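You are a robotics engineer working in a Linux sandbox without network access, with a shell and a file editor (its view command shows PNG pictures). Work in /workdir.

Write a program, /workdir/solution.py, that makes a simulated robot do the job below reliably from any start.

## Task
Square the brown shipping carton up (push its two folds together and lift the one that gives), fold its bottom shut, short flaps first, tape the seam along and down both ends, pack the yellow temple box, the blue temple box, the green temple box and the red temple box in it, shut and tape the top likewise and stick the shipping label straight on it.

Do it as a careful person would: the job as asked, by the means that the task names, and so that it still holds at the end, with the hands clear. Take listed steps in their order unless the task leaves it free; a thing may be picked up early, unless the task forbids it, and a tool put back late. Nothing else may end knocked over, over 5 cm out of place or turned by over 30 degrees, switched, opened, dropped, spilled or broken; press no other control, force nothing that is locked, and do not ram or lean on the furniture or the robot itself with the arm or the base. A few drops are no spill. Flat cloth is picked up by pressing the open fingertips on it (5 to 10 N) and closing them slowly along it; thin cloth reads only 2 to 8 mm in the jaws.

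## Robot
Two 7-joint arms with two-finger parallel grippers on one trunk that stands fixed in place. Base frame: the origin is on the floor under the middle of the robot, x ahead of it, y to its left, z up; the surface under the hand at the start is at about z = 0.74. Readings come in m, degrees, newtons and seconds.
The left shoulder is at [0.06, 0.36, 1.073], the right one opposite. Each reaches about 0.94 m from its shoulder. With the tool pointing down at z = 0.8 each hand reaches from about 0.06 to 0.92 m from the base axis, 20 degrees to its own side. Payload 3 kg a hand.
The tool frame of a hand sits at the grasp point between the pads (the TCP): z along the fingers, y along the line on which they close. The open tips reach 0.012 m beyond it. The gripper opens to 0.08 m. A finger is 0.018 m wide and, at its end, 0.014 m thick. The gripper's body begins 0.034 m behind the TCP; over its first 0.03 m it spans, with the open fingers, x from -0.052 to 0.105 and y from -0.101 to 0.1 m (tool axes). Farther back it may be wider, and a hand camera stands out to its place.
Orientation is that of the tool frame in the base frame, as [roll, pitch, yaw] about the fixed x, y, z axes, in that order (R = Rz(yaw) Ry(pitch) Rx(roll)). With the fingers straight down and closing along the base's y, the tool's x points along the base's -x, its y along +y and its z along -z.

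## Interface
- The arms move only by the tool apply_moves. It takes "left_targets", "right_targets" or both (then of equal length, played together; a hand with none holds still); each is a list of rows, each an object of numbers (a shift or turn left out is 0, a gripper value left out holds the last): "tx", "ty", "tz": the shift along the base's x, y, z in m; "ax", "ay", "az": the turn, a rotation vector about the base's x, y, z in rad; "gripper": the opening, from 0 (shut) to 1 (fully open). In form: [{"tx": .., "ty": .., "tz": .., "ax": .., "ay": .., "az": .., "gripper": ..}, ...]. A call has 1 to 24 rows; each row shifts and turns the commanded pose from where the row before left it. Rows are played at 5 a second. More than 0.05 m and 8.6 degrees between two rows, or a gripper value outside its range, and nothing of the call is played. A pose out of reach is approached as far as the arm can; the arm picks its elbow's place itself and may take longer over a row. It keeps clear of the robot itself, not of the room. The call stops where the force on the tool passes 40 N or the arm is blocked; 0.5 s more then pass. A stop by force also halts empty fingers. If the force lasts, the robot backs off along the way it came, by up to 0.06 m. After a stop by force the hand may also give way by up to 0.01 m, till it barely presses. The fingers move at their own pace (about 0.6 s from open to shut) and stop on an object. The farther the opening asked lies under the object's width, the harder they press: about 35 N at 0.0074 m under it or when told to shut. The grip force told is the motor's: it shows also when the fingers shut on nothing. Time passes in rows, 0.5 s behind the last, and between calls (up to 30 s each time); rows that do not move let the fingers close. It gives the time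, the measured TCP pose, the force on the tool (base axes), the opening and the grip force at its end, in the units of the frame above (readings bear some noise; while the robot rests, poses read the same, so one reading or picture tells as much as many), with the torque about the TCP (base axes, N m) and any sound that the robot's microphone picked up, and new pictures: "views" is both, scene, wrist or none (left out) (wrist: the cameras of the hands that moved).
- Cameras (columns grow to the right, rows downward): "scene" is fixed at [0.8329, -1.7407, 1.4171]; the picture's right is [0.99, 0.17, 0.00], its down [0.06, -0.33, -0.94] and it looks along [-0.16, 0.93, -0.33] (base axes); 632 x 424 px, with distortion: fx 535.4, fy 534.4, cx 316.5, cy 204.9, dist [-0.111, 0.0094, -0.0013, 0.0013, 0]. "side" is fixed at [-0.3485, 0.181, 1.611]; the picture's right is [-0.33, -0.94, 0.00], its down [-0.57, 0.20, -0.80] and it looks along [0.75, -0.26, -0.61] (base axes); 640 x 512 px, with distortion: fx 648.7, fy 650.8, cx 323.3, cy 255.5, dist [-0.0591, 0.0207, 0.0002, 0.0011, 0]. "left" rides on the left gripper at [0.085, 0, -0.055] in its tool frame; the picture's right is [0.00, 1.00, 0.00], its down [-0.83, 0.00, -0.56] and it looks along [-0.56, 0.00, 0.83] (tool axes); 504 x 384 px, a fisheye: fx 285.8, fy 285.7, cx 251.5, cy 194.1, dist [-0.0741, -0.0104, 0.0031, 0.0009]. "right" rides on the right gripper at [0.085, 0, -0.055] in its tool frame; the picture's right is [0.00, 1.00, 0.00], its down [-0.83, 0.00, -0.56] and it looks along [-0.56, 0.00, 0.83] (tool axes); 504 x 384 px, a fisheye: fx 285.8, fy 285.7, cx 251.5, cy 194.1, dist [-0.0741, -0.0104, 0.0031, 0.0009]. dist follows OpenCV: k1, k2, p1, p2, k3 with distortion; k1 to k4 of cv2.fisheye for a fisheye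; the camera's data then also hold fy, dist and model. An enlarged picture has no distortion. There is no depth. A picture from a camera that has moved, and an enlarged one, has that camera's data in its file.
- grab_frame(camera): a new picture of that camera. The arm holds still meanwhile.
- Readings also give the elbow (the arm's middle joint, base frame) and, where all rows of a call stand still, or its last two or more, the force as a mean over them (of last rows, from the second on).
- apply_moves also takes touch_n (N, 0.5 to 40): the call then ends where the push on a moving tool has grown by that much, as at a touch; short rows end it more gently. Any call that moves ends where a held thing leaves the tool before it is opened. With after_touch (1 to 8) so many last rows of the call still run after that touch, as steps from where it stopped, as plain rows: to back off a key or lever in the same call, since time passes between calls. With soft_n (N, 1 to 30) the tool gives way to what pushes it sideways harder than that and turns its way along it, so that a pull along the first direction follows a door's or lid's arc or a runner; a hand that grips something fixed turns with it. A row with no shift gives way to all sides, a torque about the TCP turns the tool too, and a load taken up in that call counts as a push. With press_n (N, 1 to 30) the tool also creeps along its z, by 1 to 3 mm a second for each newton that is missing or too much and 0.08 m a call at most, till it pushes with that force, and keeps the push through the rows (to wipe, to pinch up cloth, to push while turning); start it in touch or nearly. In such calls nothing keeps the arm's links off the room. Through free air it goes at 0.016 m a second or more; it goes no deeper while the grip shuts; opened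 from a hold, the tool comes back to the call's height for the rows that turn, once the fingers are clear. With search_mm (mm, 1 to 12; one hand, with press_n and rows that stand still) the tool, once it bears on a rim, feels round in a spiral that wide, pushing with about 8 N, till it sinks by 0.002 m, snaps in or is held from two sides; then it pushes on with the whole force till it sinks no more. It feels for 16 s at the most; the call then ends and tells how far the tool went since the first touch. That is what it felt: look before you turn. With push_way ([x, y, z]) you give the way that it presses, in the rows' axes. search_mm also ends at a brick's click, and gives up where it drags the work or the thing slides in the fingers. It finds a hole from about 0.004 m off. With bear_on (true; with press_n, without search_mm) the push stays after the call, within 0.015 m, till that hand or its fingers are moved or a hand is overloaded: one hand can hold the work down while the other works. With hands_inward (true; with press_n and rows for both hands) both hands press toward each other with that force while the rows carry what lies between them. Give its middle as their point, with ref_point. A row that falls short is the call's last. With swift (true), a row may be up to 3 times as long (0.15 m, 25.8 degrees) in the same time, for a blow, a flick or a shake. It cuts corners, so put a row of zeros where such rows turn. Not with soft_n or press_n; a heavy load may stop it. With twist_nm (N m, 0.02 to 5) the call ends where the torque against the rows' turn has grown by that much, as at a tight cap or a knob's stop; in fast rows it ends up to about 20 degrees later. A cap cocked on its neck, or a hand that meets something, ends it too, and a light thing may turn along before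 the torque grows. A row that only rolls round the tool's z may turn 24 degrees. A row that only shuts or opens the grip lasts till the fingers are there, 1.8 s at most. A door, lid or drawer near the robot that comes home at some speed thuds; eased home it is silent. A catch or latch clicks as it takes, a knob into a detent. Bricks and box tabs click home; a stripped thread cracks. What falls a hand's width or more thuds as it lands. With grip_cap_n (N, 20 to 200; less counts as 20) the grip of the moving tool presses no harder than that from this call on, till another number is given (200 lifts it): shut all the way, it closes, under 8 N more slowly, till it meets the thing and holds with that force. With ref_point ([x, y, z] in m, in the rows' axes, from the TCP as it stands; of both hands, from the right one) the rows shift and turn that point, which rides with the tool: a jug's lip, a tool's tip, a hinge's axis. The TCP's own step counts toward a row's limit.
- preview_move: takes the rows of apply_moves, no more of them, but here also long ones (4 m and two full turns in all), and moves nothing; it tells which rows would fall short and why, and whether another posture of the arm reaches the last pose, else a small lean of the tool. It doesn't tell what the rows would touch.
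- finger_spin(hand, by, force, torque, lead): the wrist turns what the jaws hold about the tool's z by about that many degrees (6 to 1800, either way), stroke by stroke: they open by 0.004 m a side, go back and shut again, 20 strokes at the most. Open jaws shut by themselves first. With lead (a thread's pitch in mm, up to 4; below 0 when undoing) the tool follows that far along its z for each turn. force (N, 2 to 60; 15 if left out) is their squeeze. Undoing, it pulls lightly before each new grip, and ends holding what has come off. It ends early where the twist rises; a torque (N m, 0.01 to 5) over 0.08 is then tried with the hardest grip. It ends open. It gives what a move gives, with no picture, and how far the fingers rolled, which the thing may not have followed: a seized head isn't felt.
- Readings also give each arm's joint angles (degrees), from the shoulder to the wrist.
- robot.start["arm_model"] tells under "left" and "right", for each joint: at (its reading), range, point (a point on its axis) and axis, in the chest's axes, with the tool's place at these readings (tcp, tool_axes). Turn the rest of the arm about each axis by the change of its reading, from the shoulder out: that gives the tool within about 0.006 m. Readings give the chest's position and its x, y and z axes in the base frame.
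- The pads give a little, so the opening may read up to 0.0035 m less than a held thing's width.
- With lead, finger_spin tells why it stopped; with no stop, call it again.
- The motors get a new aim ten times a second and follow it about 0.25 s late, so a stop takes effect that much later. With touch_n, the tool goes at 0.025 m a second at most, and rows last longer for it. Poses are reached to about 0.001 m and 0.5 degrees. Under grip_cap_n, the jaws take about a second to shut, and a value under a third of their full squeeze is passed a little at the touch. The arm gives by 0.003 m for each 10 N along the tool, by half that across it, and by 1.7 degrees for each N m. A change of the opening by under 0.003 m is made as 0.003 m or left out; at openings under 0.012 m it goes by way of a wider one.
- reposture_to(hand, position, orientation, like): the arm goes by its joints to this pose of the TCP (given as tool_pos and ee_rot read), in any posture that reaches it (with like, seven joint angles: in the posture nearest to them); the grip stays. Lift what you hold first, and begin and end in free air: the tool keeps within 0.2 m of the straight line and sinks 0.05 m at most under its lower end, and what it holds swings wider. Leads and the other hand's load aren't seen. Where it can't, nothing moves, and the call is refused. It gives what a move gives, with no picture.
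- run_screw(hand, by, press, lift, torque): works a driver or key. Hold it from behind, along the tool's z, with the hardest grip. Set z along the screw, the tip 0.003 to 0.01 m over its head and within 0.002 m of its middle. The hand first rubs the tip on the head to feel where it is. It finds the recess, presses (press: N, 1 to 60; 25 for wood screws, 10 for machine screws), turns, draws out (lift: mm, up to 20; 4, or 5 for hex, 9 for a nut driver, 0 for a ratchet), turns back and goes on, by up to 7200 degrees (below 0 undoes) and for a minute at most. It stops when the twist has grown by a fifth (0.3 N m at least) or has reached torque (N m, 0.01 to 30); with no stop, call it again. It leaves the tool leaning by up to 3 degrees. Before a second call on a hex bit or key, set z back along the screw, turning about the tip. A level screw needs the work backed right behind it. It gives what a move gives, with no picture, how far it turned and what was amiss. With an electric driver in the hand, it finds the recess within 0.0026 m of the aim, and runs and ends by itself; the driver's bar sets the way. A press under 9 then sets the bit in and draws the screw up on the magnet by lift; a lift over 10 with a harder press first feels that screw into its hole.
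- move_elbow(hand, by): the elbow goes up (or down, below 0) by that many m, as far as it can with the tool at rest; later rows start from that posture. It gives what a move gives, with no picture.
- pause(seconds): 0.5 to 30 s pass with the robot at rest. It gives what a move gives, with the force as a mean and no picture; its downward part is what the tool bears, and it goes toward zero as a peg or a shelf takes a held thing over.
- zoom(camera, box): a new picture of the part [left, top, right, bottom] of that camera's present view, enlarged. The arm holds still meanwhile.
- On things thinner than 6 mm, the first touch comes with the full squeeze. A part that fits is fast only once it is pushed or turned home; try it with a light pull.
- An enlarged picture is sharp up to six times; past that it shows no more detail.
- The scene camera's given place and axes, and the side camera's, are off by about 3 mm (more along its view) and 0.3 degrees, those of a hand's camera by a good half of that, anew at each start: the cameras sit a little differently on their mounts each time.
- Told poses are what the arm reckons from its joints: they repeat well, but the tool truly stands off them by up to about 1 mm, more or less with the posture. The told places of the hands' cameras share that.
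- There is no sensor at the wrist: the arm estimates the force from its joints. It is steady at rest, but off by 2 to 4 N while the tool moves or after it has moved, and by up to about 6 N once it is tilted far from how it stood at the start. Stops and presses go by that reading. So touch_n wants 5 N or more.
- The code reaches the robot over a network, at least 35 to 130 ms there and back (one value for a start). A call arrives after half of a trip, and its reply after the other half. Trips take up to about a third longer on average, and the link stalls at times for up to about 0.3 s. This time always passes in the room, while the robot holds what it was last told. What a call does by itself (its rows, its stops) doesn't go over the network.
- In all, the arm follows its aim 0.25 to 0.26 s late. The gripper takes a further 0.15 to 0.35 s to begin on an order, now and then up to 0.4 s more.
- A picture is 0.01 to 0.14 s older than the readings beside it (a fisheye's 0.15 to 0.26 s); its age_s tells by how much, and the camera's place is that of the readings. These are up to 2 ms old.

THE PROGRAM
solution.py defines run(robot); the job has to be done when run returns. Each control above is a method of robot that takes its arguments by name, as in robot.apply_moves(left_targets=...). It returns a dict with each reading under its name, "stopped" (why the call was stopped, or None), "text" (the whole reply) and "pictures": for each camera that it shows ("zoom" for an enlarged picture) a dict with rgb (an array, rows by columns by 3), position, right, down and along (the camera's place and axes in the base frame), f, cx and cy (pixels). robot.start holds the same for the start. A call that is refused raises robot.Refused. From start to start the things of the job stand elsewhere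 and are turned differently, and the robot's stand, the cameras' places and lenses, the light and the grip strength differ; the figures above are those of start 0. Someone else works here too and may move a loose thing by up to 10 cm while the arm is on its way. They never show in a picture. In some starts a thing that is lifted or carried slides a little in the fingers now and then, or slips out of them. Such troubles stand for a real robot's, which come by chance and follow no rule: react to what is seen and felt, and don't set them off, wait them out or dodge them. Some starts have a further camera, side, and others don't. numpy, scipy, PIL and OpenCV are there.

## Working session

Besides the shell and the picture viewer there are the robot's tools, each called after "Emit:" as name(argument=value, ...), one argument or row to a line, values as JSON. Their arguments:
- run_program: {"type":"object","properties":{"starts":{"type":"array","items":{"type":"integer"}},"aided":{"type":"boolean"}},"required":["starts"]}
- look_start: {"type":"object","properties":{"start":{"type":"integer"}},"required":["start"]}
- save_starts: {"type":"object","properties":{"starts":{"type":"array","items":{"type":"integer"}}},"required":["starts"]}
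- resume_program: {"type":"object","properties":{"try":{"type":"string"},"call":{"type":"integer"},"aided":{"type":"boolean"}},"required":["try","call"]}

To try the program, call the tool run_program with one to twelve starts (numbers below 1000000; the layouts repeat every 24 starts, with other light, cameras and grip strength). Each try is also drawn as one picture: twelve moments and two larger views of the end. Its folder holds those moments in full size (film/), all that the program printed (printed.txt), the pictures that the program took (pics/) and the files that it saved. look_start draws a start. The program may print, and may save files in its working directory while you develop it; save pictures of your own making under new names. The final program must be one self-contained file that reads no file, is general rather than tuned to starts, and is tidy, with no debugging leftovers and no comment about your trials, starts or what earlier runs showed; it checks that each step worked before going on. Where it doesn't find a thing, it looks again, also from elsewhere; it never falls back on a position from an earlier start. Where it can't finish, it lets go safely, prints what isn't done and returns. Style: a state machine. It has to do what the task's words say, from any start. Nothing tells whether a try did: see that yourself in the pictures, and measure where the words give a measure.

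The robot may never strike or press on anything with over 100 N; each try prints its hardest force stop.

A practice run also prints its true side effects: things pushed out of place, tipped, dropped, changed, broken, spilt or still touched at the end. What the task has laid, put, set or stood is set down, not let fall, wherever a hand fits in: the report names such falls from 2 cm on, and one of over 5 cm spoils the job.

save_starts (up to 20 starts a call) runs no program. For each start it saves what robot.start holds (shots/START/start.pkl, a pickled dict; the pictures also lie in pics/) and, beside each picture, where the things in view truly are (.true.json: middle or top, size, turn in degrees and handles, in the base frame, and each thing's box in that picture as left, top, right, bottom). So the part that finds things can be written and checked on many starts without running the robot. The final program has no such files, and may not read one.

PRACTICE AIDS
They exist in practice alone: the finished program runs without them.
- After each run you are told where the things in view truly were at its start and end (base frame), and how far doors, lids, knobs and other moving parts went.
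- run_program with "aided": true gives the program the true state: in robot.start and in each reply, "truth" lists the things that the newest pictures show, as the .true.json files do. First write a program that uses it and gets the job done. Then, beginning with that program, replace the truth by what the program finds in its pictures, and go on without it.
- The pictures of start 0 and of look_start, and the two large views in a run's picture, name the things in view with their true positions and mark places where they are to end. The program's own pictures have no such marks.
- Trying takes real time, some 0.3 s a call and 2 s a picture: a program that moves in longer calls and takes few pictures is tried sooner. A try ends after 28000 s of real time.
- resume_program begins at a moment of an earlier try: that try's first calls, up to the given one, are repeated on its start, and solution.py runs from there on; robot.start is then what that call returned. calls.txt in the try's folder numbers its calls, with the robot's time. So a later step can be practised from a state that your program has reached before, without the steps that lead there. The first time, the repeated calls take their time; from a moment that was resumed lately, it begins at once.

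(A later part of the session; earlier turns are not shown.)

Emit:
run_program(
  starts=[240,241,242,243,244,245,246,247,248,249,250,254],
)

```text
start 240: the program ran to its end; ended at 1086 s after 533 calls; force stops 0; side effects: none; picture: runs/119_start240/film.png
truly, at the start (base frame, m): brown shipping carton middle [0.6, -0.251, 0.742], turned -34.0 degrees; yellow temple box middle [0.392, -0.104, 0.757], turned 36.0 degrees; brown shipping carton inside top [0.575, -0.288, 0.828], turned -34.0 degrees; blue temple box middle [0.375, -0.014, 0.757], turned 54.0 degrees; green temple box middle [0.531, -0.035, 0.757], turned 52.0 degrees; red temple box middle [0.486, 0.065, 0.757], turned -86.0 degrees; shipping label middle [0.595, 0.126, 0.815], turned -38.0 degrees; brown shipping carton left bottom flap middle [0.52, -0.306, 0.749], turned to 0.0 degrees (shut 90.0, open 0.0); brown shipping carton front bottom flap middle [0.547, -0.329, 0.742], turned to 0.0 degrees (shut 90.0, open 0.0); label feeder middle [0.611, 0.146, 0.777], turned -38.0 degrees; brown shipping carton left wall middle [0.57, -0.231, 0.749], turned to 2.0 degrees (shut 90.0, open 0.0); brown shipping carton left top flap middle [0.621, -0.157, 0.749], turned to 0.0 degrees (shut 90.0, open 0.0); brown shipping carton front top flap middle [0.652, -0.173, 0.742], turned to 0.0 degrees (shut 90.0, open 0.0); brown shipping carton back bottom flap middle [0.688, -0.424, 0.752], turned to 0.0 degrees (shut 90.0, open 0.0); brown shipping carton back wall middle [0.741, -0.346, 0.752], turned to 178.0 degrees (shut 90.0, open 0.0); brown shipping carton right bottom flap middle [0.72, -0.44, 0.745], turned to -0.0 degrees (shut 90.0, open 0.0)
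truly, at the end (base frame, m): brown shipping carton middle [0.662, -0.214, 0.792], turned -60.0 degrees; yellow temple box middle [0.55, -0.172, 0.764], turned 36.0 degrees; brown shipping carton inside top [0.587, -0.258, 0.748], turned -60.0 degrees; blue temple box middle [0.649, -0.335, 0.764], turned 29.0 degrees; green temple box middle [0.629, -0.298, 0.764], turned 29.0 degrees; red temple box middle [0.593, -0.237, 0.762], turned -148.0 degrees; shipping label middle [0.634, -0.25, 0.845], turned 31.0 degrees; brown shipping carton right top flap middle [0.626, -0.329, 0.839], turned to 89.9 degrees (shut 90.0, open 0.0); brown shipping carton back top flap middle [0.552, -0.285, 0.843], turned to 90.0 degrees (shut 90.0, open 0.0); brown shipping carton back wall middle [0.515, -0.307, 0.792], turned to 92.2 degrees (shut 90.0, open 0.0); brown shipping carton right wall middle [0.649, -0.366, 0.792], turned to 87.8 degrees (shut 90.0, open 0.0); brown shipping carton front top flap middle [0.624, -0.236, 0.843], turned to 90.2 degrees (shut 90.0, open 0.0); brown shipping carton left top flap middle [0.55, -0.192, 0.839], turned to 89.9 degrees (shut 90.0, open 0.0); brown shipping carton back bottom flap middle [0.552, -0.285, 0.742], turned to 90.0 degrees (shut 90.0, open 0.0)
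truly, parts that move: brown shipping carton left bottom flap turns from 90 (shut) to 0 (open) degrees: 0 at the start, 0 to 130.9 on the way, 89.7 at the end; brown shipping carton front bottom flap turns from 90 (shut) to 0 (open) degrees: 0 at the start, -1.5 to 90.3 on the way, 90 at the end; brown shipping carton left wall turns from 90 (shut) to 0 (open) degrees: 2 at the start, 2 to 131.8 on the way, 87.8 at the end; brown shipping carton left top flap turns from 90 (shut) to 0 (open) degrees: 0 at the start, -0.8 to 131.6 on the way, 89.9 at the end; brown shipping carton front top flap turns from 90 (shut) to 0 (open) degrees: 0 at the start, -6.3 to 90.3 on the way, 90.2 at the end; brown shipping carton back bottom flap turns from 90 (shut) to 0 (open) degrees: 0 at the start, -5.8 to 90.3 on the way, 90 at the end; brown shipping carton back wall turns from 90 (shut) to 0 (open) degrees: 178 at the start, 48.2 to 178 on the way, 92.2 at the end; brown shipping carton right bottom flap turns from 90 (shut) to 0 (open) degrees: -0 at the start, -0 to 129.6 on the way, 89.7 at the end
take_label: a finger meets the feeder
The carton is packed, taped and labelled.

start 241: the program ran to its end; ended at 1047 s after 521 calls; force stops 0; side effects: none; picture: runs/119_start241/film.png
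truly, at the start (base frame, m): brown shipping carton middle [0.662, -0.24, 0.742], turned -54.0 degrees; yellow temple box middle [0.437, -0.193, 0.757], turned 55.0 degrees; brown shipping carton inside top [0.626, -0.266, 0.828], turned -54.0 degrees; blue temple box middle [0.346, -0.128, 0.757], turned 177.0 degrees; green temple box middle [0.534, -0.054, 0.757], turned -9.0 degrees; red temple box middle [0.437, -0.006, 0.757], turned 48.0 degrees; shipping label middle [0.621, 0.03, 0.815], turned -55.0 degrees; label feeder middle [0.642, 0.045, 0.777], turned -55.0 degrees; brown shipping carton back bottom flap middle [0.686, -0.433, 0.752], turned to 0.0 degrees (shut 90.0, open 0.0); brown shipping carton front bottom flap middle [0.586, -0.295, 0.742], turned to 0.0 degrees (shut 90.0, open 0.0); brown shipping carton left bottom flap middle [0.569, -0.264, 0.749], turned to 0.0 degrees (shut 90.0, open 0.0); brown shipping carton right bottom flap middle [0.71, -0.459, 0.745], turned to -0.0 degrees (shut 90.0, open 0.0); brown shipping carton back wall middle [0.762, -0.378, 0.752], turned to 178.0 degrees (shut 90.0, open 0.0); brown shipping carton left wall middle [0.641, -0.212, 0.749], turned to 2.0 degrees (shut 90.0, open 0.0); brown shipping carton right wall middle [0.783, -0.406, 0.745], turned to 2.0 degrees (shut 90.0, open 0.0)
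truly, at the end (base frame, m): brown shipping carton middle [0.629, -0.249, 0.792], turned -60.0 degrees; yellow temple box middle [0.516, -0.205, 0.764], turned 34.0 degrees; brown shipping carton inside top [0.553, -0.292, 0.748], turned -60.0 degrees; blue temple box middle [0.613, -0.369, 0.764], turned -152.0 degrees; green temple box middle [0.539, -0.24, 0.764], turned 34.0 degrees; red temple box middle [0.577, -0.303, 0.762], turned 32.0 degrees; shipping label middle [0.598, -0.285, 0.845], turned 30.0 degrees; brown shipping carton right top flap middle [0.593, -0.364, 0.839], turned to 89.8 degrees (shut 90.0, open 0.0); brown shipping carton back top flap middle [0.519, -0.319, 0.843], turned to 90.0 degrees (shut 90.0, open 0.0); brown shipping carton right wall middle [0.616, -0.4, 0.792], turned to 87.8 degrees (shut 90.0, open 0.0); brown shipping carton back wall middle [0.481, -0.341, 0.792], turned to 92.2 degrees (shut 90.0, open 0.0); brown shipping carton front top flap middle [0.591, -0.27, 0.843], turned to 90.1 degrees (shut 90.0, open 0.0); brown shipping carton left top flap middle [0.517, -0.226, 0.839], turned to 89.8 degrees (shut 90.0, open 0.0); brown shipping carton right bottom flap middle [0.593, -0.364, 0.745], turned to 89.7 degrees (shut 90.0, open 0.0); brown shipping carton back bottom flap middle [0.519, -0.319, 0.742], turned to 90.0 degrees (shut 90.0, open 0.0)
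truly, parts that move: brown shipping carton back bottom flap turns from 90 (shut) to 0 (open) degrees: 0 at the start, -5.2 to 90.3 on the way, 90 at the end; brown shipping carton front bottom flap turns from 90 (shut) to 0 (open) degrees: 0 at the start, -1.5 to 90.3 on the way, 90 at the end; brown shipping carton left bottom flap turns from 90 (shut) to 0 (open) degrees: 0 at the start, -0.6 to 130.5 on the way, 89.7 at the end; brown shipping carton right bottom flap turns from 90 (shut) to 0 (open) degrees: -0 at the start, -0.2 to 130.4 on the way, 89.7 at the end; brown shipping carton back wall turns from 90 (shut) to 0 (open) degrees: 178 at the start, 47.2 to 178 on the way, 92.2 at the end; brown shipping carton left wall turns from 90 (shut) to 0 (open) degrees: 2 at the start, 2 to 132.8 on the way, 87.8 at the end; brown shipping carton right wall turns from 90 (shut) to 0 (open) degrees: 2 at the start, 2 to 132.8 on the way, 87.8 at the end; brown shipping carton left top flap turns from 90 (shut) to 0 (open) degrees: 0 at the start, -1 to 131.5 on the way, 89.8 at the end
The carton is packed, taped and labelled.

start 242: the program ran to its end; ended at 1061 s after 534 calls; force stops 0; side effects: none; picture: runs/119_start242/film.png
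truly, at the start (base frame, m): brown shipping carton middle [0.645, -0.168, 0.742], turned -45.0 degrees; yellow temple box middle [0.473, -0.083, 0.757], turned -141.0 degrees; brown shipping carton inside top [0.613, -0.2, 0.828], turned -45.0 degrees; blue temple box middle [0.378, -0.023, 0.757], turned -103.0 degrees; green temple box middle [0.564, 0.012, 0.757], turned 46.0 degrees; red temple box middle [0.538, 0.08, 0.757], turned -135.0 degrees; shipping label middle [0.634, 0.139, 0.815], turned -45.0 degrees; label feeder middle [0.653, 0.158, 0.777], turned -45.0 degrees; brown shipping carton left bottom flap middle [0.556, -0.207, 0.749], turned to 0.0 degrees (shut 90.0, open 0.0); brown shipping carton front bottom flap middle [0.578, -0.235, 0.742], turned to 0.0 degrees (shut 90.0, open 0.0); brown shipping carton left wall middle [0.62, -0.144, 0.749], turned to 2.0 degrees (shut 90.0, open 0.0); brown shipping carton back bottom flap middle [0.699, -0.355, 0.752], turned to 0.0 degrees (shut 90.0, open 0.0); brown shipping carton left top flap middle [0.684, -0.08, 0.749], turned to 0.0 degrees (shut 90.0, open 0.0); brown shipping carton front top flap middle [0.711, -0.102, 0.742], turned to 0.0 degrees (shut 90.0, open 0.0); brown shipping carton right bottom flap middle [0.726, -0.377, 0.745], turned to -0.0 degrees (shut 90.0, open 0.0); brown shipping carton back wall middle [0.765, -0.289, 0.752], turned to 178.0 degrees (shut 90.0, open 0.0)
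truly, at the end (base frame, m): brown shipping carton middle [0.697, -0.182, 0.792], turned -60.0 degrees; yellow temple box middle [0.589, -0.138, 0.764], turned -149.0 degrees; brown shipping carton inside top [0.621, -0.226, 0.748], turned -60.0 degrees; blue temple box middle [0.684, -0.304, 0.764], turned -150.0 degrees; green temple box middle [0.665, -0.266, 0.764], turned 30.0 degrees; red temple box middle [0.628, -0.205, 0.762], turned 32.0 degrees; shipping label middle [0.665, -0.221, 0.845], turned 30.0 degrees; brown shipping carton back top flap middle [0.587, -0.253, 0.843], turned to 90.0 degrees (shut 90.0, open 0.0); brown shipping carton right top flap middle [0.661, -0.297, 0.839], turned to 89.9 degrees (shut 90.0, open 0.0); brown shipping carton back wall middle [0.549, -0.275, 0.792], turned to 92.1 degrees (shut 90.0, open 0.0); brown shipping carton right wall middle [0.684, -0.334, 0.792], turned to 87.9 degrees (shut 90.0, open 0.0); brown shipping carton front top flap middle [0.659, -0.204, 0.843], turned to 90.1 degrees (shut 90.0, open 0.0); brown shipping carton left top flap middle [0.585, -0.16, 0.839], turned to 89.9 degrees (shut 90.0, open 0.0)
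truly, parts that move: brown shipping carton left bottom flap turns from 90 (shut) to 0 (open) degrees: 0 at the start, -0.3 to 130.4 on the way, 89.7 at the end; brown shipping carton front bottom flap turns from 90 (shut) to 0 (open) degrees: 0 at the start, -1.5 to 90.3 on the way, 90 at the end; brown shipping carton left wall turns from 90 (shut) to 0 (open) degrees: 2 at the start, 2 to 132.4 on the way, 87.9 at the end; brown shipping carton back bottom flap turns from 90 (shut) to 0 (open) degrees: 0 at the start, -5.3 to 90.3 on the way, 90 at the end; brown shipping carton left top flap turns from 90 (shut) to 0 (open) degrees: 0 at the start, -0.7 to 132.8 on the way, 89.9 at the end; brown shipping carton front top flap turns from 90 (shut) to 0 (open) degrees: 0 at the start, -3.5 to 90.3 on the way, 90.1 at the end; brown shipping carton right bottom flap turns from 90 (shut) to 0 (open) degrees: -0 at the start, -0.3 to 131.2 on the way, 89.7 at the end; brown shipping carton back wall turns from 90 (shut) to 0 (open) degrees: 178 at the start, 47.6 to 178 on the way, 92.1 at the end
pick_box: stopped in row 4 (right hand): the held thing left the tool; the commanded pose is now the measured one
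pick_box: stopped in row 4 (right hand): the held thing left the tool; the commanded pose is now the measured one
The carton is packed, taped and labelled.

start 243: the program ran to its end; ended at 1049 s after 519 calls; force stops 0; side effects: none; picture: runs/119_start243/film.png
truly, at the start (base frame, m): brown shipping carton middle [0.645, -0.168, 0.742], turned -45.0 degrees; yellow temple box middle [0.457, -0.094, 0.757], turned 47.0 degrees; brown shipping carton inside top [0.613, -0.2, 0.828], turned -45.0 degrees; blue temple box middle [0.401, -0.038, 0.757], turned 43.0 degrees; green temple box middle [0.564, 0.012, 0.757], turned 46.0 degrees; red temple box middle [0.507, 0.068, 0.757], turned 43.0 degrees; shipping label middle [0.634, 0.139, 0.815], turned -45.0 degrees; brown shipping carton back bottom flap middle [0.699, -0.355, 0.752], turned to 0.0 degrees (shut 90.0, open 0.0); brown shipping carton front bottom flap middle [0.578, -0.235, 0.742], turned to 0.0 degrees (shut 90.0, open 0.0); label feeder middle [0.653, 0.158, 0.777], turned -45.0 degrees; brown shipping carton left bottom flap middle [0.556, -0.207, 0.749], turned to 0.0 degrees (shut 90.0, open 0.0); brown shipping carton right bottom flap middle [0.726, -0.377, 0.745], turned to -0.0 degrees (shut 90.0, open 0.0); brown shipping carton back wall middle [0.765, -0.289, 0.752], turned to 178.0 degrees (shut 90.0, open 0.0); brown shipping carton left wall middle [0.62, -0.144, 0.749], turned to 2.0 degrees (shut 90.0, open 0.0); brown shipping carton right wall middle [0.79, -0.314, 0.745], turned to 2.0 degrees (shut 90.0, open 0.0); brown shipping carton back top flap middle [0.831, -0.222, 0.752], turned to 0.0 degrees (shut 90.0, open 0.0)
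truly, at the end (base frame, m): brown shipping carton middle [0.695, -0.182, 0.792], turned -60.0 degrees; yellow temple box middle [0.588, -0.14, 0.764], turned 32.0 degrees; brown shipping carton inside top [0.621, -0.225, 0.748], turned -60.0 degrees; blue temple box middle [0.685, -0.304, 0.764], turned 31.0 degrees; green temple box middle [0.664, -0.267, 0.764], turned -149.0 degrees; red temple box middle [0.632, -0.208, 0.76], turned 30.0 degrees; shipping label middle [0.668, -0.219, 0.845], turned 31.0 degrees; brown shipping carton back top flap middle [0.586, -0.252, 0.843], turned to 90.0 degrees (shut 90.0, open 0.0); brown shipping carton right top flap middle [0.661, -0.296, 0.839], turned to 89.9 degrees (shut 90.0, open 0.0); brown shipping carton back wall middle [0.548, -0.274, 0.792], turned to 91.9 degrees (shut 90.0, open 0.0); brown shipping carton right wall middle [0.683, -0.333, 0.792], turned to 88.1 degrees (shut 90.0, open 0.0); brown shipping carton front top flap middle [0.658, -0.203, 0.843], turned to 90.2 degrees (shut 90.0, open 0.0); brown shipping carton left top flap middle [0.583, -0.159, 0.839], turned to 89.9 degrees (shut 90.0, open 0.0)
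truly, parts that move: brown shipping carton back bottom flap turns from 90 (shut) to 0 (open) degrees: 0 at the start, -5.2 to 90.3 on the way, 90 at the end; brown shipping carton front bottom flap turns from 90 (shut) to 0 (open) degrees: 0 at the start, -1.5 to 90.3 on the way, 90 at the end; brown shipping carton left bottom flap turns from 90 (shut) to 0 (open) degrees: 0 at the start, 0 to 128.8 on the way, 89.7 at the end; brown shipping carton right bottom flap turns from 90 (shut) to 0 (open) degrees: -0 at the start, -0 to 132.7 on the way, 89.7 at the end; brown shipping carton back wall turns from 90 (shut) to 0 (open) degrees: 178 at the start, 49 to 178 on the way, 91.9 at the end; brown shipping carton left wall turns from 90 (shut) to 0 (open) degrees: 2 at the start, 2 to 131 on the way, 88.1 at the end; brown shipping carton right wall turns from 90 (shut) to 0 (open) degrees: 2 at the start, 2 to 131 on the way, 88.1 at the end; brown shipping carton back top flap turns from 90 (shut) to 0 (open) degrees: 0 at the start, -0.7 to 90.3 on the way, 90 at the end
place_box: stopped in row 3 (right hand): the held thing left the tool; the commanded pose is now the measured one
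The carton is packed, taped and labelled.

start 244: the program ran to its end; ended at 1152 s after 568 calls; force stops 0; side effects: none; picture: runs/119_start244/film.png
truly, at the start (base frame, m): brown shipping carton middle [0.63, -0.195, 0.742], turned -51.0 degrees; yellow temple box middle [0.438, -0.14, 0.757], turned 46.0 degrees; brown shipping carton inside top [0.595, -0.223, 0.828], turned -51.0 degrees; blue temple box middle [0.366, -0.04, 0.757], turned 153.0 degrees; green temple box middle [0.527, -0.033, 0.757], turned 39.0 degrees; red temple box middle [0.476, 0.018, 0.757], turned -125.0 degrees; shipping label middle [0.616, 0.08, 0.815], turned -42.0 degrees; brown shipping carton front bottom flap middle [0.556, -0.254, 0.742], turned to 0.0 degrees (shut 90.0, open 0.0); brown shipping carton left bottom flap middle [0.538, -0.224, 0.749], turned to 0.0 degrees (shut 90.0, open 0.0); label feeder middle [0.633, 0.099, 0.777], turned -42.0 degrees; brown shipping carton back bottom flap middle [0.663, -0.386, 0.752], turned to 0.0 degrees (shut 90.0, open 0.0); brown shipping carton left wall middle [0.608, -0.168, 0.749], turned to 2.0 degrees (shut 90.0, open 0.0); brown shipping carton right bottom flap middle [0.688, -0.411, 0.745], turned to -0.0 degrees (shut 90.0, open 0.0); brown shipping carton back wall middle [0.736, -0.328, 0.752], turned to 178.0 degrees (shut 90.0, open 0.0); brown shipping carton right wall middle [0.758, -0.355, 0.745], turned to 2.0 degrees (shut 90.0, open 0.0); brown shipping carton left top flap middle [0.678, -0.111, 0.749], turned to 0.0 degrees (shut 90.0, open 0.0)
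truly, at the end (base frame, m): brown shipping carton middle [0.661, -0.214, 0.792], turned -59.0 degrees; yellow temple box middle [0.549, -0.171, 0.764], turned 35.0 degrees; brown shipping carton inside top [0.586, -0.258, 0.748], turned -59.0 degrees; blue temple box middle [0.65, -0.334, 0.764], turned 29.0 degrees; green temple box middle [0.574, -0.205, 0.764], turned 35.0 degrees; red temple box middle [0.608, -0.264, 0.762], turned -149.0 degrees; shipping label middle [0.633, -0.257, 0.845], turned 31.0 degrees; brown shipping carton right top flap middle [0.626, -0.33, 0.839], turned to 89.9 degrees (shut 90.0, open 0.0); brown shipping carton back top flap middle [0.552, -0.286, 0.843], turned to 90.0 degrees (shut 90.0, open 0.0); brown shipping carton back wall middle [0.514, -0.308, 0.792], turned to 92.3 degrees (shut 90.0, open 0.0); brown shipping carton right wall middle [0.649, -0.366, 0.792], turned to 87.7 degrees (shut 90.0, open 0.0); brown shipping carton front top flap middle [0.623, -0.236, 0.843], turned to 90.1 degrees (shut 90.0, open 0.0); brown shipping carton left top flap middle [0.549, -0.193, 0.839], turned to 89.9 degrees (shut 90.0, open 0.0); brown shipping carton right bottom flap middle [0.626, -0.33, 0.745], turned to 89.7 degrees (shut 90.0, open 0.0); brown shipping carton back bottom flap middle [0.552, -0.286, 0.742], turned to 90.0 degrees (shut 90.0, open 0.0)
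truly, parts that move: brown shipping carton front bottom flap turns from 90 (shut) to 0 (open) degrees: 0 at the start, -1.5 to 90.3 on the way, 90 at the end; brown shipping carton left bottom flap turns from 90 (shut) to 0 (open) degrees: 0 at the start, -0.4 to 131.2 on the way, 89.7 at the end; brown shipping carton back bottom flap turns from 90 (shut) to 0 (open) degrees: 0 at the start, -5.1 to 90.3 on the way, 90 at the end; brown shipping carton left wall turns from 90 (shut) to 0 (open) degrees: 2 at the start, 2 to 131.4 on the way, 87.7 at the end; brown shipping carton right bottom flap turns from 90 (shut) to 0 (open) degrees: -0 at the start, -0.1 to 130.6 on the way, 89.7 at the end; brown shipping carton back wall turns from 90 (shut) to 0 (open) degrees: 178 at the start, 48.6 to 178 on the way, 92.3 at the end; brown shipping carton right wall turns from 90 (shut) to 0 (open) degrees: 2 at the start, 2 to 131.4 on the way, 87.7 at the end; brown shipping carton left top flap turns from 90 (shut) to 0 (open) degrees: 0 at the start, -1 to 131.5 on the way, 89.9 at the end
place_box: stopped in row 8 (right hand): the held thing left the tool; the commanded pose is now the measured one
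pick_box: stopped in row 4 (right hand): the held thing left the tool; the commanded pose is now the measured one
The carton is packed, taped and labelled.

start 245: the program ran to its end; ended at 1024 s after 505 calls; force stops 0; side effects: none; picture: runs/119_start245/film.png
truly, at the start (base frame, m): brown shipping carton middle [0.602, -0.241, 0.742], turned -36.0 degrees; yellow temple box middle [0.492, -0.093, 0.757], turned 49.0 degrees; brown shipping carton inside top [0.576, -0.277, 0.828], turned -36.0 degrees; blue temple box middle [0.384, -0.05, 0.757], turned 55.0 degrees; green temple box middle [0.571, 0.023, 0.757], turned -160.0 degrees; red temple box middle [0.501, 0.105, 0.757], turned -163.0 degrees; shipping label middle [0.656, 0.141, 0.815], turned -48.0 degrees; label feeder middle [0.676, 0.158, 0.777], turned -48.0 degrees; brown shipping carton left bottom flap middle [0.521, -0.294, 0.749], turned to 0.0 degrees (shut 90.0, open 0.0); brown shipping carton left wall middle [0.573, -0.221, 0.749], turned to 2.0 degrees (shut 90.0, open 0.0); brown shipping carton front bottom flap middle [0.547, -0.317, 0.742], turned to 0.0 degrees (shut 90.0, open 0.0); brown shipping carton left top flap middle [0.626, -0.147, 0.749], turned to 0.0 degrees (shut 90.0, open 0.0); brown shipping carton front top flap middle [0.656, -0.165, 0.742], turned to 0.0 degrees (shut 90.0, open 0.0); brown shipping carton back bottom flap middle [0.686, -0.416, 0.752], turned to 0.0 degrees (shut 90.0, open 0.0); brown shipping carton back wall middle [0.74, -0.34, 0.752], turned to 178.0 degrees (shut 90.0, open 0.0); brown shipping carton right bottom flap middle [0.716, -0.433, 0.745], turned to -0.0 degrees (shut 90.0, open 0.0)
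truly, at the end (base frame, m): brown shipping carton middle [0.694, -0.181, 0.792], turned -59.0 degrees; yellow temple box middle [0.584, -0.136, 0.764], turned 34.0 degrees; brown shipping carton inside top [0.62, -0.225, 0.748], turned -59.0 degrees; blue temple box middle [0.683, -0.302, 0.764], turned 30.0 degrees; green temple box middle [0.606, -0.171, 0.764], turned -146.0 degrees; red temple box middle [0.642, -0.231, 0.762], turned -148.0 degrees; shipping label middle [0.668, -0.223, 0.845], turned 31.0 degrees; brown shipping carton back top flap middle [0.586, -0.253, 0.843], turned to 90.0 degrees (shut 90.0, open 0.0); brown shipping carton right top flap middle [0.661, -0.296, 0.839], turned to 89.9 degrees (shut 90.0, open 0.0); brown shipping carton back wall middle [0.549, -0.275, 0.792], turned to 92.1 degrees (shut 90.0, open 0.0); brown shipping carton right wall middle [0.684, -0.333, 0.792], turned to 87.9 degrees (shut 90.0, open 0.0); brown shipping carton front top flap middle [0.657, -0.203, 0.843], turned to 90.2 degrees (shut 90.0, open 0.0); brown shipping carton left top flap middle [0.582, -0.16, 0.839], turned to 89.9 degrees (shut 90.0, open 0.0)
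truly, parts that move: brown shipping carton left bottom flap turns from 90 (shut) to 0 (open) degrees: 0 at the start, -0.4 to 132.2 on the way, 89.7 at the end; brown shipping carton left wall turns from 90 (shut) to 0 (open) degrees: 2 at the start, 2 to 132 on the way, 87.9 at the end; brown shipping carton front bottom flap turns from 90 (shut) to 0 (open) degrees: 0 at the start, -1.4 to 90.3 on the way, 90 at the end; brown shipping carton left top flap turns from 90 (shut) to 0 (open) degrees: 0 at the start, -0.3 to 131.5 on the way, 89.9 at the end; brown shipping carton front top flap turns from 90 (shut) to 0 (open) degrees: 0 at the start, -2.3 to 90.3 on the way, 90.2 at the end; brown shipping carton back bottom flap turns from 90 (shut) to 0 (open) degrees: 0 at the start, -5.2 to 90.3 on the way, 90 at the end; brown shipping carton back wall turns from 90 (shut) to 0 (open) degrees: 178 at the start, 48 to 178 on the way, 92.1 at the end; brown shipping carton right bottom flap turns from 90 (shut) to 0 (open) degrees: -0 at the start, -0.3 to 130 on the way, 89.7 at the end
The carton is packed, taped and labelled.

start 246: the program ran to its end; ended at 1143 s after 557 calls; force stops 0; side effects: none; picture: runs/119_start246/film.png
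truly, at the start (base frame, m): brown shipping carton middle [0.661, -0.262, 0.742], turned -45.0 degrees; yellow temple box middle [0.541, -0.151, 0.757], turned 47.0 degrees; brown shipping carton inside top [0.629, -0.294, 0.828], turned -45.0 degrees; blue temple box middle [0.46, -0.143, 0.757], turned -134.0 degrees; green temple box middle [0.645, -0.045, 0.757], turned 23.0 degrees; red temple box middle [0.536, 0.006, 0.757], turned 40.0 degrees; shipping label middle [0.689, 0.113, 0.815], turned -43.0 degrees; brown shipping carton left bottom flap middle [0.572, -0.3, 0.749], turned to 0.0 degrees (shut 90.0, open 0.0); brown shipping carton front bottom flap middle [0.594, -0.328, 0.742], turned to 0.0 degrees (shut 90.0, open 0.0); brown shipping carton left wall middle [0.637, -0.237, 0.749], turned to 2.0 degrees (shut 90.0, open 0.0); brown shipping carton back bottom flap middle [0.714, -0.449, 0.752], turned to 0.0 degrees (shut 90.0, open 0.0); brown shipping carton right bottom flap middle [0.741, -0.471, 0.745], turned to -0.0 degrees (shut 90.0, open 0.0); brown shipping carton back wall middle [0.78, -0.383, 0.752], turned to 178.0 degrees (shut 90.0, open 0.0); brown shipping carton left top flap middle [0.701, -0.174, 0.749], turned to 0.0 degrees (shut 90.0, open 0.0); brown shipping carton front top flap middle [0.728, -0.196, 0.742], turned to 0.0 degrees (shut 90.0, open 0.0); label feeder middle [0.706, 0.133, 0.777], turned -43.0 degrees
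truly, at the end (base frame, m): brown shipping carton middle [0.695, -0.182, 0.792], turned -59.0 degrees; yellow temple box middle [0.585, -0.137, 0.764], turned 35.0 degrees; brown shipping carton inside top [0.62, -0.226, 0.748], turned -59.0 degrees; blue temple box middle [0.683, -0.301, 0.764], turned -150.0 degrees; green temple box middle [0.608, -0.173, 0.764], turned 35.0 degrees; red temple box middle [0.643, -0.231, 0.762], turned 32.0 degrees; shipping label middle [0.668, -0.223, 0.845], turned 30.0 degrees; brown shipping carton back top flap middle [0.586, -0.254, 0.843], turned to 90.0 degrees (shut 90.0, open 0.0); brown shipping carton right top flap middle [0.66, -0.297, 0.839], turned to 89.9 degrees (shut 90.0, open 0.0); brown shipping carton back wall middle [0.549, -0.275, 0.792], turned to 92.3 degrees (shut 90.0, open 0.0); brown shipping carton right wall middle [0.684, -0.334, 0.792], turned to 87.7 degrees (shut 90.0, open 0.0); brown shipping carton front top flap middle [0.658, -0.204, 0.843], turned to 90.2 degrees (shut 90.0, open 0.0); brown shipping carton left top flap middle [0.583, -0.16, 0.839], turned to 89.9 degrees (shut 90.0, open 0.0)
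truly, parts that move: brown shipping carton left bottom flap turns from 90 (shut) to 0 (open) degrees: 0 at the start, -0.2 to 130.4 on the way, 89.7 at the end; brown shipping carton front bottom flap turns from 90 (shut) to 0 (open) degrees: 0 at the start, -1.5 to 90.3 on the way, 90 at the end; brown shipping carton left wall turns from 90 (shut) to 0 (open) degrees: 2 at the start, 2 to 132.7 on the way, 87.7 at the end; brown shipping carton back bottom flap turns from 90 (shut) to 0 (open) degrees: 0 at the start, -5 to 90.3 on the way, 90 at the end; brown shipping carton right bottom flap turns from 90 (shut) to 0 (open) degrees: -0 at the start, -0 to 130.5 on the way, 89.7 at the end; brown shipping carton back wall turns from 90 (shut) to 0 (open) degrees: 178 at the start, 47.3 to 178 on the way, 92.3 at the end; brown shipping carton left top flap turns from 90 (shut) to 0 (open) degrees: 0 at the start, -0.9 to 131.5 on the way, 89.9 at the end; brown shipping carton front top flap turns from 90 (shut) to 0 (open) degrees: 0 at the start, -4.7 to 90.3 on the way, 90.2 at the end
The carton is packed, taped and labelled.

start 247: the program ran to its end; ended at 1091 s after 529 calls; force stops 0; side effects: none; picture: runs/119_start247/film.png
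truly, at the start (base frame, m): brown shipping carton middle [0.645, -0.168, 0.742], turned -45.0 degrees; yellow temple box middle [0.457, -0.094, 0.757], turned 47.0 degrees; brown shipping carton inside top [0.613, -0.2, 0.828], turned -45.0 degrees; blue temple box middle [0.4, -0.018, 0.757], turned -88.0 degrees; green temple box middle [0.564, 0.012, 0.757], turned 46.0 degrees; red temple box middle [0.507, 0.069, 0.757], turned 43.0 degrees; shipping label middle [0.634, 0.139, 0.815], turned -45.0 degrees; brown shipping carton left bottom flap middle [0.556, -0.207, 0.749], turned to 0.0 degrees (shut 90.0, open 0.0); brown shipping carton front bottom flap middle [0.579, -0.235, 0.742], turned to 0.0 degrees (shut 90.0, open 0.0); brown shipping carton left wall middle [0.62, -0.143, 0.749], turned to 2.0 degrees (shut 90.0, open 0.0); brown shipping carton back bottom flap middle [0.699, -0.355, 0.752], turned to 0.0 degrees (shut 90.0, open 0.0); brown shipping carton left top flap middle [0.684, -0.08, 0.749], turned to 0.0 degrees (shut 90.0, open 0.0); label feeder middle [0.653, 0.158, 0.777], turned -45.0 degrees; brown shipping carton front top flap middle [0.711, -0.102, 0.742], turned to 0.0 degrees (shut 90.0, open 0.0); brown shipping carton back wall middle [0.765, -0.288, 0.752], turned to 178.0 degrees (shut 90.0, open 0.0); brown shipping carton right bottom flap middle [0.726, -0.377, 0.745], turned to -0.0 degrees (shut 90.0, open 0.0)
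truly, at the end (base frame, m): brown shipping carton middle [0.696, -0.179, 0.792], turned -59.0 degrees; yellow temple box middle [0.585, -0.134, 0.764], turned 34.0 degrees; brown shipping carton inside top [0.621, -0.223, 0.748], turned -59.0 degrees; blue temple box middle [0.682, -0.3, 0.764], turned -152.0 degrees; green temple box middle [0.607, -0.17, 0.764], turned 34.0 degrees; red temple box middle [0.643, -0.229, 0.762], turned 31.0 degrees; shipping label middle [0.669, -0.217, 0.845], turned 31.0 degrees; brown shipping carton back top flap middle [0.587, -0.251, 0.843], turned to 90.0 degrees (shut 90.0, open 0.0); brown shipping carton right top flap middle [0.662, -0.295, 0.839], turned to 89.9 degrees (shut 90.0, open 0.0); brown shipping carton back wall middle [0.55, -0.273, 0.792], turned to 92.3 degrees (shut 90.0, open 0.0); brown shipping carton right wall middle [0.685, -0.331, 0.792], turned to 87.7 degrees (shut 90.0, open 0.0); brown shipping carton front top flap middle [0.659, -0.201, 0.843], turned to 90.2 degrees (shut 90.0, open 0.0)
truly, parts that move: brown shipping carton left bottom flap turns from 90 (shut) to 0 (open) degrees: 0 at the start, -0.5 to 131 on the way, 89.7 at the end; brown shipping carton front bottom flap turns from 90 (shut) to 0 (open) degrees: 0 at the start, -1.5 to 90.3 on the way, 90 at the end; brown shipping carton left wall turns from 90 (shut) to 0 (open) degrees: 2 at the start, 2 to 132.2 on the way, 87.7 at the end; brown shipping carton back bottom flap turns from 90 (shut) to 0 (open) degrees: 0 at the start, -5.3 to 90.3 on the way, 90 at the end; brown shipping carton left top flap turns from 90 (shut) to 0 (open) degrees: 0 at the start, -0.9 to 131.4 on the way, 89.9 at the end; brown shipping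 carton front top flap turns from 90 (shut) to 0 (open) degrees: 0 at the start, -5.8 to 90.3 on the way, 90.2 at the end; brown shipping carton back wall turns from 90 (shut) to 0 (open) degrees: 178 at the start, 47.8 to 178 on the way, 92.3 at the end; brown shipping carton right bottom flap turns from 90 (shut) to 0 (open) degrees: -0 at the start, -0.3 to 129.8 on the way, 89.7 at the end
The carton is packed, taped and labelled.

start 248: the program ran to its end; ended at 480 s after 263 calls; force stops 0; side effects: none; picture: runs/119_start248/film.png
truly, at the start (base frame, m): brown shipping carton middle [0.645, -0.239, 0.742], turned -45.0 degrees; yellow temple box middle [0.457, -0.165, 0.757], turned 47.0 degrees; brown shipping carton inside top [0.613, -0.271, 0.828], turned -45.0 degrees; blue temple box middle [0.378, -0.091, 0.757], turned 20.0 degrees; green temple box middle [0.564, -0.059, 0.757], turned 46.0 degrees; red temple box middle [0.507, -0.002, 0.757], turned 43.0 degrees; shipping label middle [0.634, 0.068, 0.815], turned -45.0 degrees; brown shipping carton front bottom flap middle [0.578, -0.305, 0.742], turned to 0.0 degrees (shut 90.0, open 0.0); brown shipping carton left bottom flap middle [0.556, -0.278, 0.749], turned to 0.0 degrees (shut 90.0, open 0.0); brown shipping carton back bottom flap middle [0.699, -0.426, 0.752], turned to 0.0 degrees (shut 90.0, open 0.0); brown shipping carton left wall middle [0.62, -0.214, 0.749], turned to 2.0 degrees (shut 90.0, open 0.0); label feeder middle [0.653, 0.087, 0.777], turned -45.0 degrees; brown shipping carton right bottom flap middle [0.726, -0.448, 0.745], turned to -0.0 degrees (shut 90.0, open 0.0); brown shipping carton back wall middle [0.765, -0.359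, 0.752], turned to 178.0 degrees (shut 90.0, open 0.0); brown shipping carton right wall middle [0.79, -0.384, 0.745], turned to 2.0 degrees (shut 90.0, open 0.0); brown shipping carton left top flap middle [0.684, -0.151, 0.749], turned to 0.0 degrees (shut 90.0, open 0.0)
truly, at the end (base frame, m): brown shipping carton middle [0.528, -0.298, 0.876], turned -52.0 degrees; yellow temple box middle [0.457, -0.165, 0.757], turned 47.0 degrees; brown shipping carton inside top [0.596, -0.244, 0.921], turned -52.0 degrees; blue temple box middle [0.378, -0.091, 0.757], turned 20.0 degrees; green temple box middle [0.564, -0.059, 0.757], turned 46.0 degrees; red temple box middle [0.507, -0.002, 0.757], turned 43.0 degrees; shipping label middle [0.634, 0.068, 0.815], turned -45.0 degrees; brown shipping carton front bottom flap middle [0.561, -0.271, 0.927], turned to 90.2 degrees (shut 90.0, open 0.0); brown shipping carton right bottom flap middle [0.647, -0.307, 0.923], turned to 90.0 degrees (shut 90.0, open 0.0); brown shipping carton right wall middle [0.673, -0.342, 0.876], turned to 87.9 degrees (shut 90.0, open 0.0); brown shipping carton back bottom flap middle [0.634, -0.222, 0.927], turned to 90.2 degrees (shut 90.0, open 0.0); brown shipping carton left bottom flap middle [0.548, -0.185, 0.923], turned to 90.0 degrees (shut 90.0, open 0.0); brown shipping carton front top flap middle [0.528, -0.297, 0.783], turned to 0.7 degrees (shut 90.0, open 0.0); brown shipping carton right top flap middle [0.672, -0.342, 0.787], turned to 1.1 degrees (shut 90.0, open 0.0); brown shipping carton back wall middle [0.668, -0.195, 0.876], turned to 92.1 degrees (shut 90.0, open 0.0); brown shipping carton left wall middle [0.523, -0.15, 0.876], turned to 87.9 degrees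 (shut 90.0, open 0.0)
truly, parts that move: brown shipping carton front bottom flap turns from 90 (shut) to 0 (open) degrees: 0 at the start, -1.4 to 90.3 on the way, 90.2 at the end; brown shipping carton left bottom flap turns from 90 (shut) to 0 (open) degrees: 0 at the start, -0.2 to 130.6 on the way, 90 at the end; brown shipping carton back bottom flap turns from 90 (shut) to 0 (open) degrees: 0 at the start, -4.8 to 90.4 on the way, 90.2 at the end; brown shipping carton left wall turns from 90 (shut) to 0 (open) degrees: 2 at the start, 2 to 131.9 on the way, 87.9 at the end; brown shipping carton right bottom flap turns from 90 (shut) to 0 (open) degrees: -0 at the start, -0.1 to 131.9 on the way, 90 at the end; brown shipping carton back wall turns from 90 (shut) to 0 (open) degrees: 178 at the start, 48.1 to 178 on the way, 92.1 at the end; brown shipping carton right wall turns from 90 (shut) to 0 (open) degrees: 2 at the start, 2 to 131.9 on the way, 87.9 at the end; brown shipping carton left top flap turns from 90 (shut) to 0 (open) degrees: 0 at the start, -0.5 to 1 on the way, 1 at the end
return_gun: stopped (right hand): the held thing left the tool; the commanded pose is now the measured one
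look_again_for_gun: the tape gun can't be seen
look_again_for_gun: the tape gun can't be seen
look_again_for_gun: the tape gun can't be seen
look_again_for_gun: the tape gun can't be seen
look_again_for_gun: the tape gun can't be seen
look_again_for_gun: the tape gun can't be seen
look_again_for_gun: the tape gun can't be seen
look_again_for_gun: the tape gun can't be seen
Not done: tape its bottom; pack the boxes; fold its top; tape its top; put the tape gun back; stick the label on straight

start 249: the program ran to its end; ended at 1009 s after 500 calls; force stops 0; side effects: none; picture: runs/119_start249/film.png
truly, at the start (base frame, m): brown shipping carton middle [0.652, -0.176, 0.742], turned -59.0 degrees; yellow temple box middle [0.427, -0.143, 0.757], turned 56.0 degrees; brown shipping carton inside top [0.614, -0.199, 0.828], turned -59.0 degrees; blue temple box middle [0.361, -0.09, 0.757], turned -128.0 degrees; green temple box middle [0.522, -0.03, 0.757], turned -157.0 degrees; red temple box middle [0.455, 0.035, 0.757], turned 58.0 degrees; shipping label middle [0.575, 0.122, 0.815], turned -57.0 degrees; brown shipping carton front bottom flap middle [0.572, -0.225, 0.742], turned to 0.0 degrees (shut 90.0, open 0.0); brown shipping carton back bottom flap middle [0.66, -0.37, 0.752], turned to 0.0 degrees (shut 90.0, open 0.0); brown shipping carton left bottom flap middle [0.557, -0.193, 0.749], turned to 0.0 degrees (shut 90.0, open 0.0); label feeder middle [0.597, 0.137, 0.777], turned -57.0 degrees; brown shipping carton right bottom flap middle [0.681, -0.398, 0.745], turned to -0.0 degrees (shut 90.0, open 0.0); brown shipping carton back wall middle [0.74, -0.322, 0.752], turned to 178.0 degrees (shut 90.0, open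 0.0); brown shipping carton left wall middle [0.634, -0.146, 0.749], turned to 2.0 degrees (shut 90.0, open 0.0); brown shipping carton front top flap middle [0.733, -0.128, 0.742], turned to 0.0 degrees (shut 90.0, open 0.0); brown shipping carton left top flap middle [0.711, -0.1, 0.749], turned to 0.0 degrees (shut 90.0, open 0.0)
truly, at the end (base frame, m): brown shipping carton middle [0.662, -0.215, 0.792], turned -59.0 degrees; yellow temple box middle [0.553, -0.174, 0.764], turned 34.0 degrees; brown shipping carton inside top [0.587, -0.259, 0.748], turned -59.0 degrees; blue temple box middle [0.649, -0.337, 0.764], turned -149.0 degrees; green temple box middle [0.63, -0.3, 0.764], turned 31.0 degrees; red temple box middle [0.593, -0.239, 0.762], turned 33.0 degrees; shipping label middle [0.634, -0.254, 0.845], turned 30.0 degrees; brown shipping carton right top flap middle [0.627, -0.33, 0.839], turned to 89.9 degrees (shut 90.0, open 0.0); brown shipping carton back top flap middle [0.553, -0.287, 0.843], turned to 90.0 degrees (shut 90.0, open 0.0); brown shipping carton back wall middle [0.515, -0.309, 0.792], turned to 92.3 degrees (shut 90.0, open 0.0); brown shipping carton right wall middle [0.65, -0.367, 0.792], turned to 87.7 degrees (shut 90.0, open 0.0); brown shipping carton front top flap middle [0.624, -0.237, 0.843], turned to 90.2 degrees (shut 90.0, open 0.0); brown shipping carton left top flap middle [0.55, -0.193, 0.839], turned to 89.9 degrees (shut 90.0, open 0.0); brown shipping carton back bottom flap middle [0.553, -0.287, 0.742], turned to 90.0 degrees (shut 90.0, open 0.0)
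truly, parts that move: brown shipping carton front bottom flap turns from 90 (shut) to 0 (open) degrees: 0 at the start, -1.5 to 90.3 on the way, 90 at the end; brown shipping carton back bottom flap turns from 90 (shut) to 0 (open) degrees: 0 at the start, -4.3 to 90.3 on the way, 90 at the end; brown shipping carton left bottom flap turns from 90 (shut) to 0 (open) degrees: 0 at the start, -0.3 to 130.6 on the way, 89.7 at the end; brown shipping carton right bottom flap turns from 90 (shut) to 0 (open) degrees: -0 at the start, -0.3 to 132.3 on the way, 89.7 at the end; brown shipping carton back wall turns from 90 (shut) to 0 (open) degrees: 178 at the start, 48.3 to 178 on the way, 92.3 at the end; brown shipping carton left wall turns from 90 (shut) to 0 (open) degrees: 2 at the start, 2 to 131.7 on the way, 87.7 at the end; brown shipping carton front top flap turns from 90 (shut) to 0 (open) degrees: 0 at the start, -5.6 to 90.3 on the way, 90.2 at the end; brown shipping carton left top flap turns from 90 (shut) to 0 (open) degrees: 0 at the start, -0.8 to 131.7 on the way, 89.9 at the end
The carton is packed, taped and labelled.

start 250: the program ran to its end; ended at 1122 s after 525 calls; force stops 0; side effects: none; picture: runs/119_start250/film.png
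truly, at the start (base frame, m): brown shipping carton middle [0.645, -0.168, 0.742], turned -45.0 degrees; yellow temple box middle [0.457, -0.094, 0.757], turned 47.0 degrees; brown shipping carton inside top [0.613, -0.2, 0.828], turned -45.0 degrees; blue temple box middle [0.349, -0.054, 0.757], turned -92.0 degrees; green temple box middle [0.564, 0.012, 0.757], turned 46.0 degrees; red temple box middle [0.507, 0.069, 0.757], turned 43.0 degrees; shipping label middle [0.634, 0.139, 0.815], turned -45.0 degrees; label feeder middle [0.653, 0.158, 0.777], turned -45.0 degrees; brown shipping carton front bottom flap middle [0.579, -0.235, 0.742], turned to 0.0 degrees (shut 90.0, open 0.0); brown shipping carton left bottom flap middle [0.556, -0.207, 0.749], turned to 0.0 degrees (shut 90.0, open 0.0); brown shipping carton back bottom flap middle [0.699, -0.355, 0.752], turned to 0.0 degrees (shut 90.0, open 0.0); brown shipping carton right bottom flap middle [0.726, -0.377, 0.745], turned to -0.0 degrees (shut 90.0, open 0.0); brown shipping carton left wall middle [0.62, -0.143, 0.749], turned to 2.0 degrees (shut 90.0, open 0.0); brown shipping carton back wall middle [0.765, -0.288, 0.752], turned to 178.0 degrees (shut 90.0, open 0.0); brown shipping carton right wall middle [0.79, -0.313, 0.745], turned to 2.0 degrees (shut 90.0, open 0.0); brown shipping carton left top flap middle [0.684, -0.08, 0.749], turned to 0.0 degrees (shut 90.0, open 0.0)
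truly, at the end (base frame, m): brown shipping carton middle [0.698, -0.178, 0.792], turned -59.0 degrees; yellow temple box middle [0.586, -0.136, 0.764], turned 36.0 degrees; brown shipping carton inside top [0.623, -0.223, 0.748], turned -59.0 degrees; blue temple box middle [0.68, -0.3, 0.764], turned -153.0 degrees; green temple box middle [0.606, -0.174, 0.764], turned -144.0 degrees; red temple box middle [0.646, -0.228, 0.762], turned 32.0 degrees; shipping label middle [0.67, -0.215, 0.845], turned 31.0 degrees; brown shipping carton back top flap middle [0.589, -0.251, 0.843], turned to 90.0 degrees (shut 90.0, open 0.0); brown shipping carton right top flap middle [0.664, -0.294, 0.839], turned to 89.9 degrees (shut 90.0, open 0.0); brown shipping carton back wall middle [0.552, -0.273, 0.792], turned to 92.3 degrees (shut 90.0, open 0.0); brown shipping carton right wall middle [0.688, -0.33, 0.792], turned to 87.7 degrees (shut 90.0, open 0.0); brown shipping carton front top flap middle [0.661, -0.2, 0.843], turned to 90.1 degrees (shut 90.0, open 0.0)
truly, parts that move: brown shipping carton front bottom flap turns from 90 (shut) to 0 (open) degrees: 0 at the start, -1.5 to 90.3 on the way, 90 at the end; brown shipping carton left bottom flap turns from 90 (shut) to 0 (open) degrees: 0 at the start, -0.3 to 129.9 on the way, 89.7 at the end; brown shipping carton back bottom flap turns from 90 (shut) to 0 (open) degrees: 0 at the start, -5 to 90.3 on the way, 90 at the end; brown shipping carton right bottom flap turns from 90 (shut) to 0 (open) degrees: -0 at the start, -0 to 128.1 on the way, 89.7 at the end; brown shipping carton left wall turns from 90 (shut) to 0 (open) degrees: 2 at the start, 2 to 132.5 on the way, 87.7 at the end; brown shipping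 carton back wall turns from 90 (shut) to 0 (open) degrees: 178 at the start, 47.5 to 178 on the way, 92.3 at the end; brown shipping carton right wall turns from 90 (shut) to 0 (open) degrees: 2 at the start, 2 to 132.5 on the way, 87.7 at the end; brown shipping carton left top flap turns from 90 (shut) to 0 (open) degrees: 0 at the start, -0.5 to 131.4 on the way, 89.9 at the end
fold_long_flaps: a long flap is not down
The carton is packed, taped and labelled.

start 254: the program ran to its end; ended at 1060 s after 525 calls; force stops 0; side effects: none; picture: runs/119_start254/film.png
truly, at the start (base frame, m): brown shipping carton middle [0.645, -0.168, 0.742], turned -45.0 degrees; yellow temple box middle [0.457, -0.094, 0.757], turned 47.0 degrees; brown shipping carton inside top [0.613, -0.2, 0.828], turned -45.0 degrees; blue temple box middle [0.401, -0.037, 0.757], turned 43.0 degrees; green temple box middle [0.564, 0.012, 0.757], turned 46.0 degrees; red temple box middle [0.496, 0.115, 0.757], turned -112.0 degrees; shipping label middle [0.634, 0.139, 0.815], turned -45.0 degrees; label feeder middle [0.653, 0.158, 0.777], turned -45.0 degrees; brown shipping carton front bottom flap middle [0.579, -0.235, 0.742], turned to 0.0 degrees (shut 90.0, open 0.0); brown shipping carton left bottom flap middle [0.556, -0.207, 0.749], turned to 0.0 degrees (shut 90.0, open 0.0); brown shipping carton back bottom flap middle [0.699, -0.355, 0.752], turned to 0.0 degrees (shut 90.0, open 0.0); brown shipping carton right bottom flap middle [0.726, -0.377, 0.745], turned to -0.0 degrees (shut 90.0, open 0.0); brown shipping carton left wall middle [0.62, -0.143, 0.749], turned to 2.0 degrees (shut 90.0, open 0.0); brown shipping carton back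 wall middle [0.765, -0.288, 0.752], turned to 178.0 degrees (shut 90.0, open 0.0); brown shipping carton right wall middle [0.79, -0.313, 0.745], turned to 2.0 degrees (shut 90.0, open 0.0); brown shipping carton left top flap middle [0.684, -0.08, 0.749], turned to 0.0 degrees (shut 90.0, open 0.0)
truly, at the end (base frame, m): brown shipping carton middle [0.696, -0.181, 0.792], turned -60.0 degrees; yellow temple box middle [0.588, -0.139, 0.764], turned 34.0 degrees; brown shipping carton inside top [0.62, -0.225, 0.748], turned -60.0 degrees; blue temple box middle [0.684, -0.303, 0.764], turned 30.0 degrees; green temple box middle [0.662, -0.266, 0.764], turned 30.0 degrees; red temple box middle [0.63, -0.208, 0.762], turned -150.0 degrees; shipping label middle [0.668, -0.222, 0.845], turned 29.0 degrees; brown shipping carton back top flap middle [0.585, -0.252, 0.843], turned to 90.0 degrees (shut 90.0, open 0.0); brown shipping carton right top flap middle [0.66, -0.296, 0.839], turned to 89.9 degrees (shut 90.0, open 0.0); brown shipping carton back wall middle [0.548, -0.273, 0.792], turned to 92.1 degrees (shut 90.0, open 0.0); brown shipping carton right wall middle [0.682, -0.333, 0.792], turned to 87.9 degrees (shut 90.0, open 0.0); brown shipping carton front top flap middle [0.658, -0.203, 0.843], turned to 90.2 degrees (shut 90.0, open 0.0)
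truly, parts that move: brown shipping carton front bottom flap turns from 90 (shut) to 0 (open) degrees: 0 at the start, -1.5 to 90.3 on the way, 90 at the end; brown shipping carton left bottom flap turns from 90 (shut) to 0 (open) degrees: 0 at the start, 0 to 128.5 on the way, 89.7 at the end; brown shipping carton back bottom flap turns from 90 (shut) to 0 (open) degrees: 0 at the start, -5.1 to 90.3 on the way, 90 at the end; brown shipping carton right bottom flap turns from 90 (shut) to 0 (open) degrees: -0 at the start, -1.4 to 130.3 on the way, 89.7 at the end; brown shipping carton left wall turns from 90 (shut) to 0 (open) degrees: 2 at the start, 2 to 131.3 on the way, 87.9 at the end; brown shipping carton back wall turns from 90 (shut) to 0 (open) degrees: 178 at the start, 48.7 to 178 on the way, 92.1 at the end; brown shipping carton right wall turns from 90 (shut) to 0 (open) degrees: 2 at the start, 2 to 131.3 on the way, 87.9 at the end; brown shipping carton left top flap turns from 90 (shut) to 0 (open) degrees: 0 at the start, -0.7 to 130.1 on the way, 89.9 at the end
pick_box: a finger meets something at the red box
The carton is packed, taped and labelled.
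```

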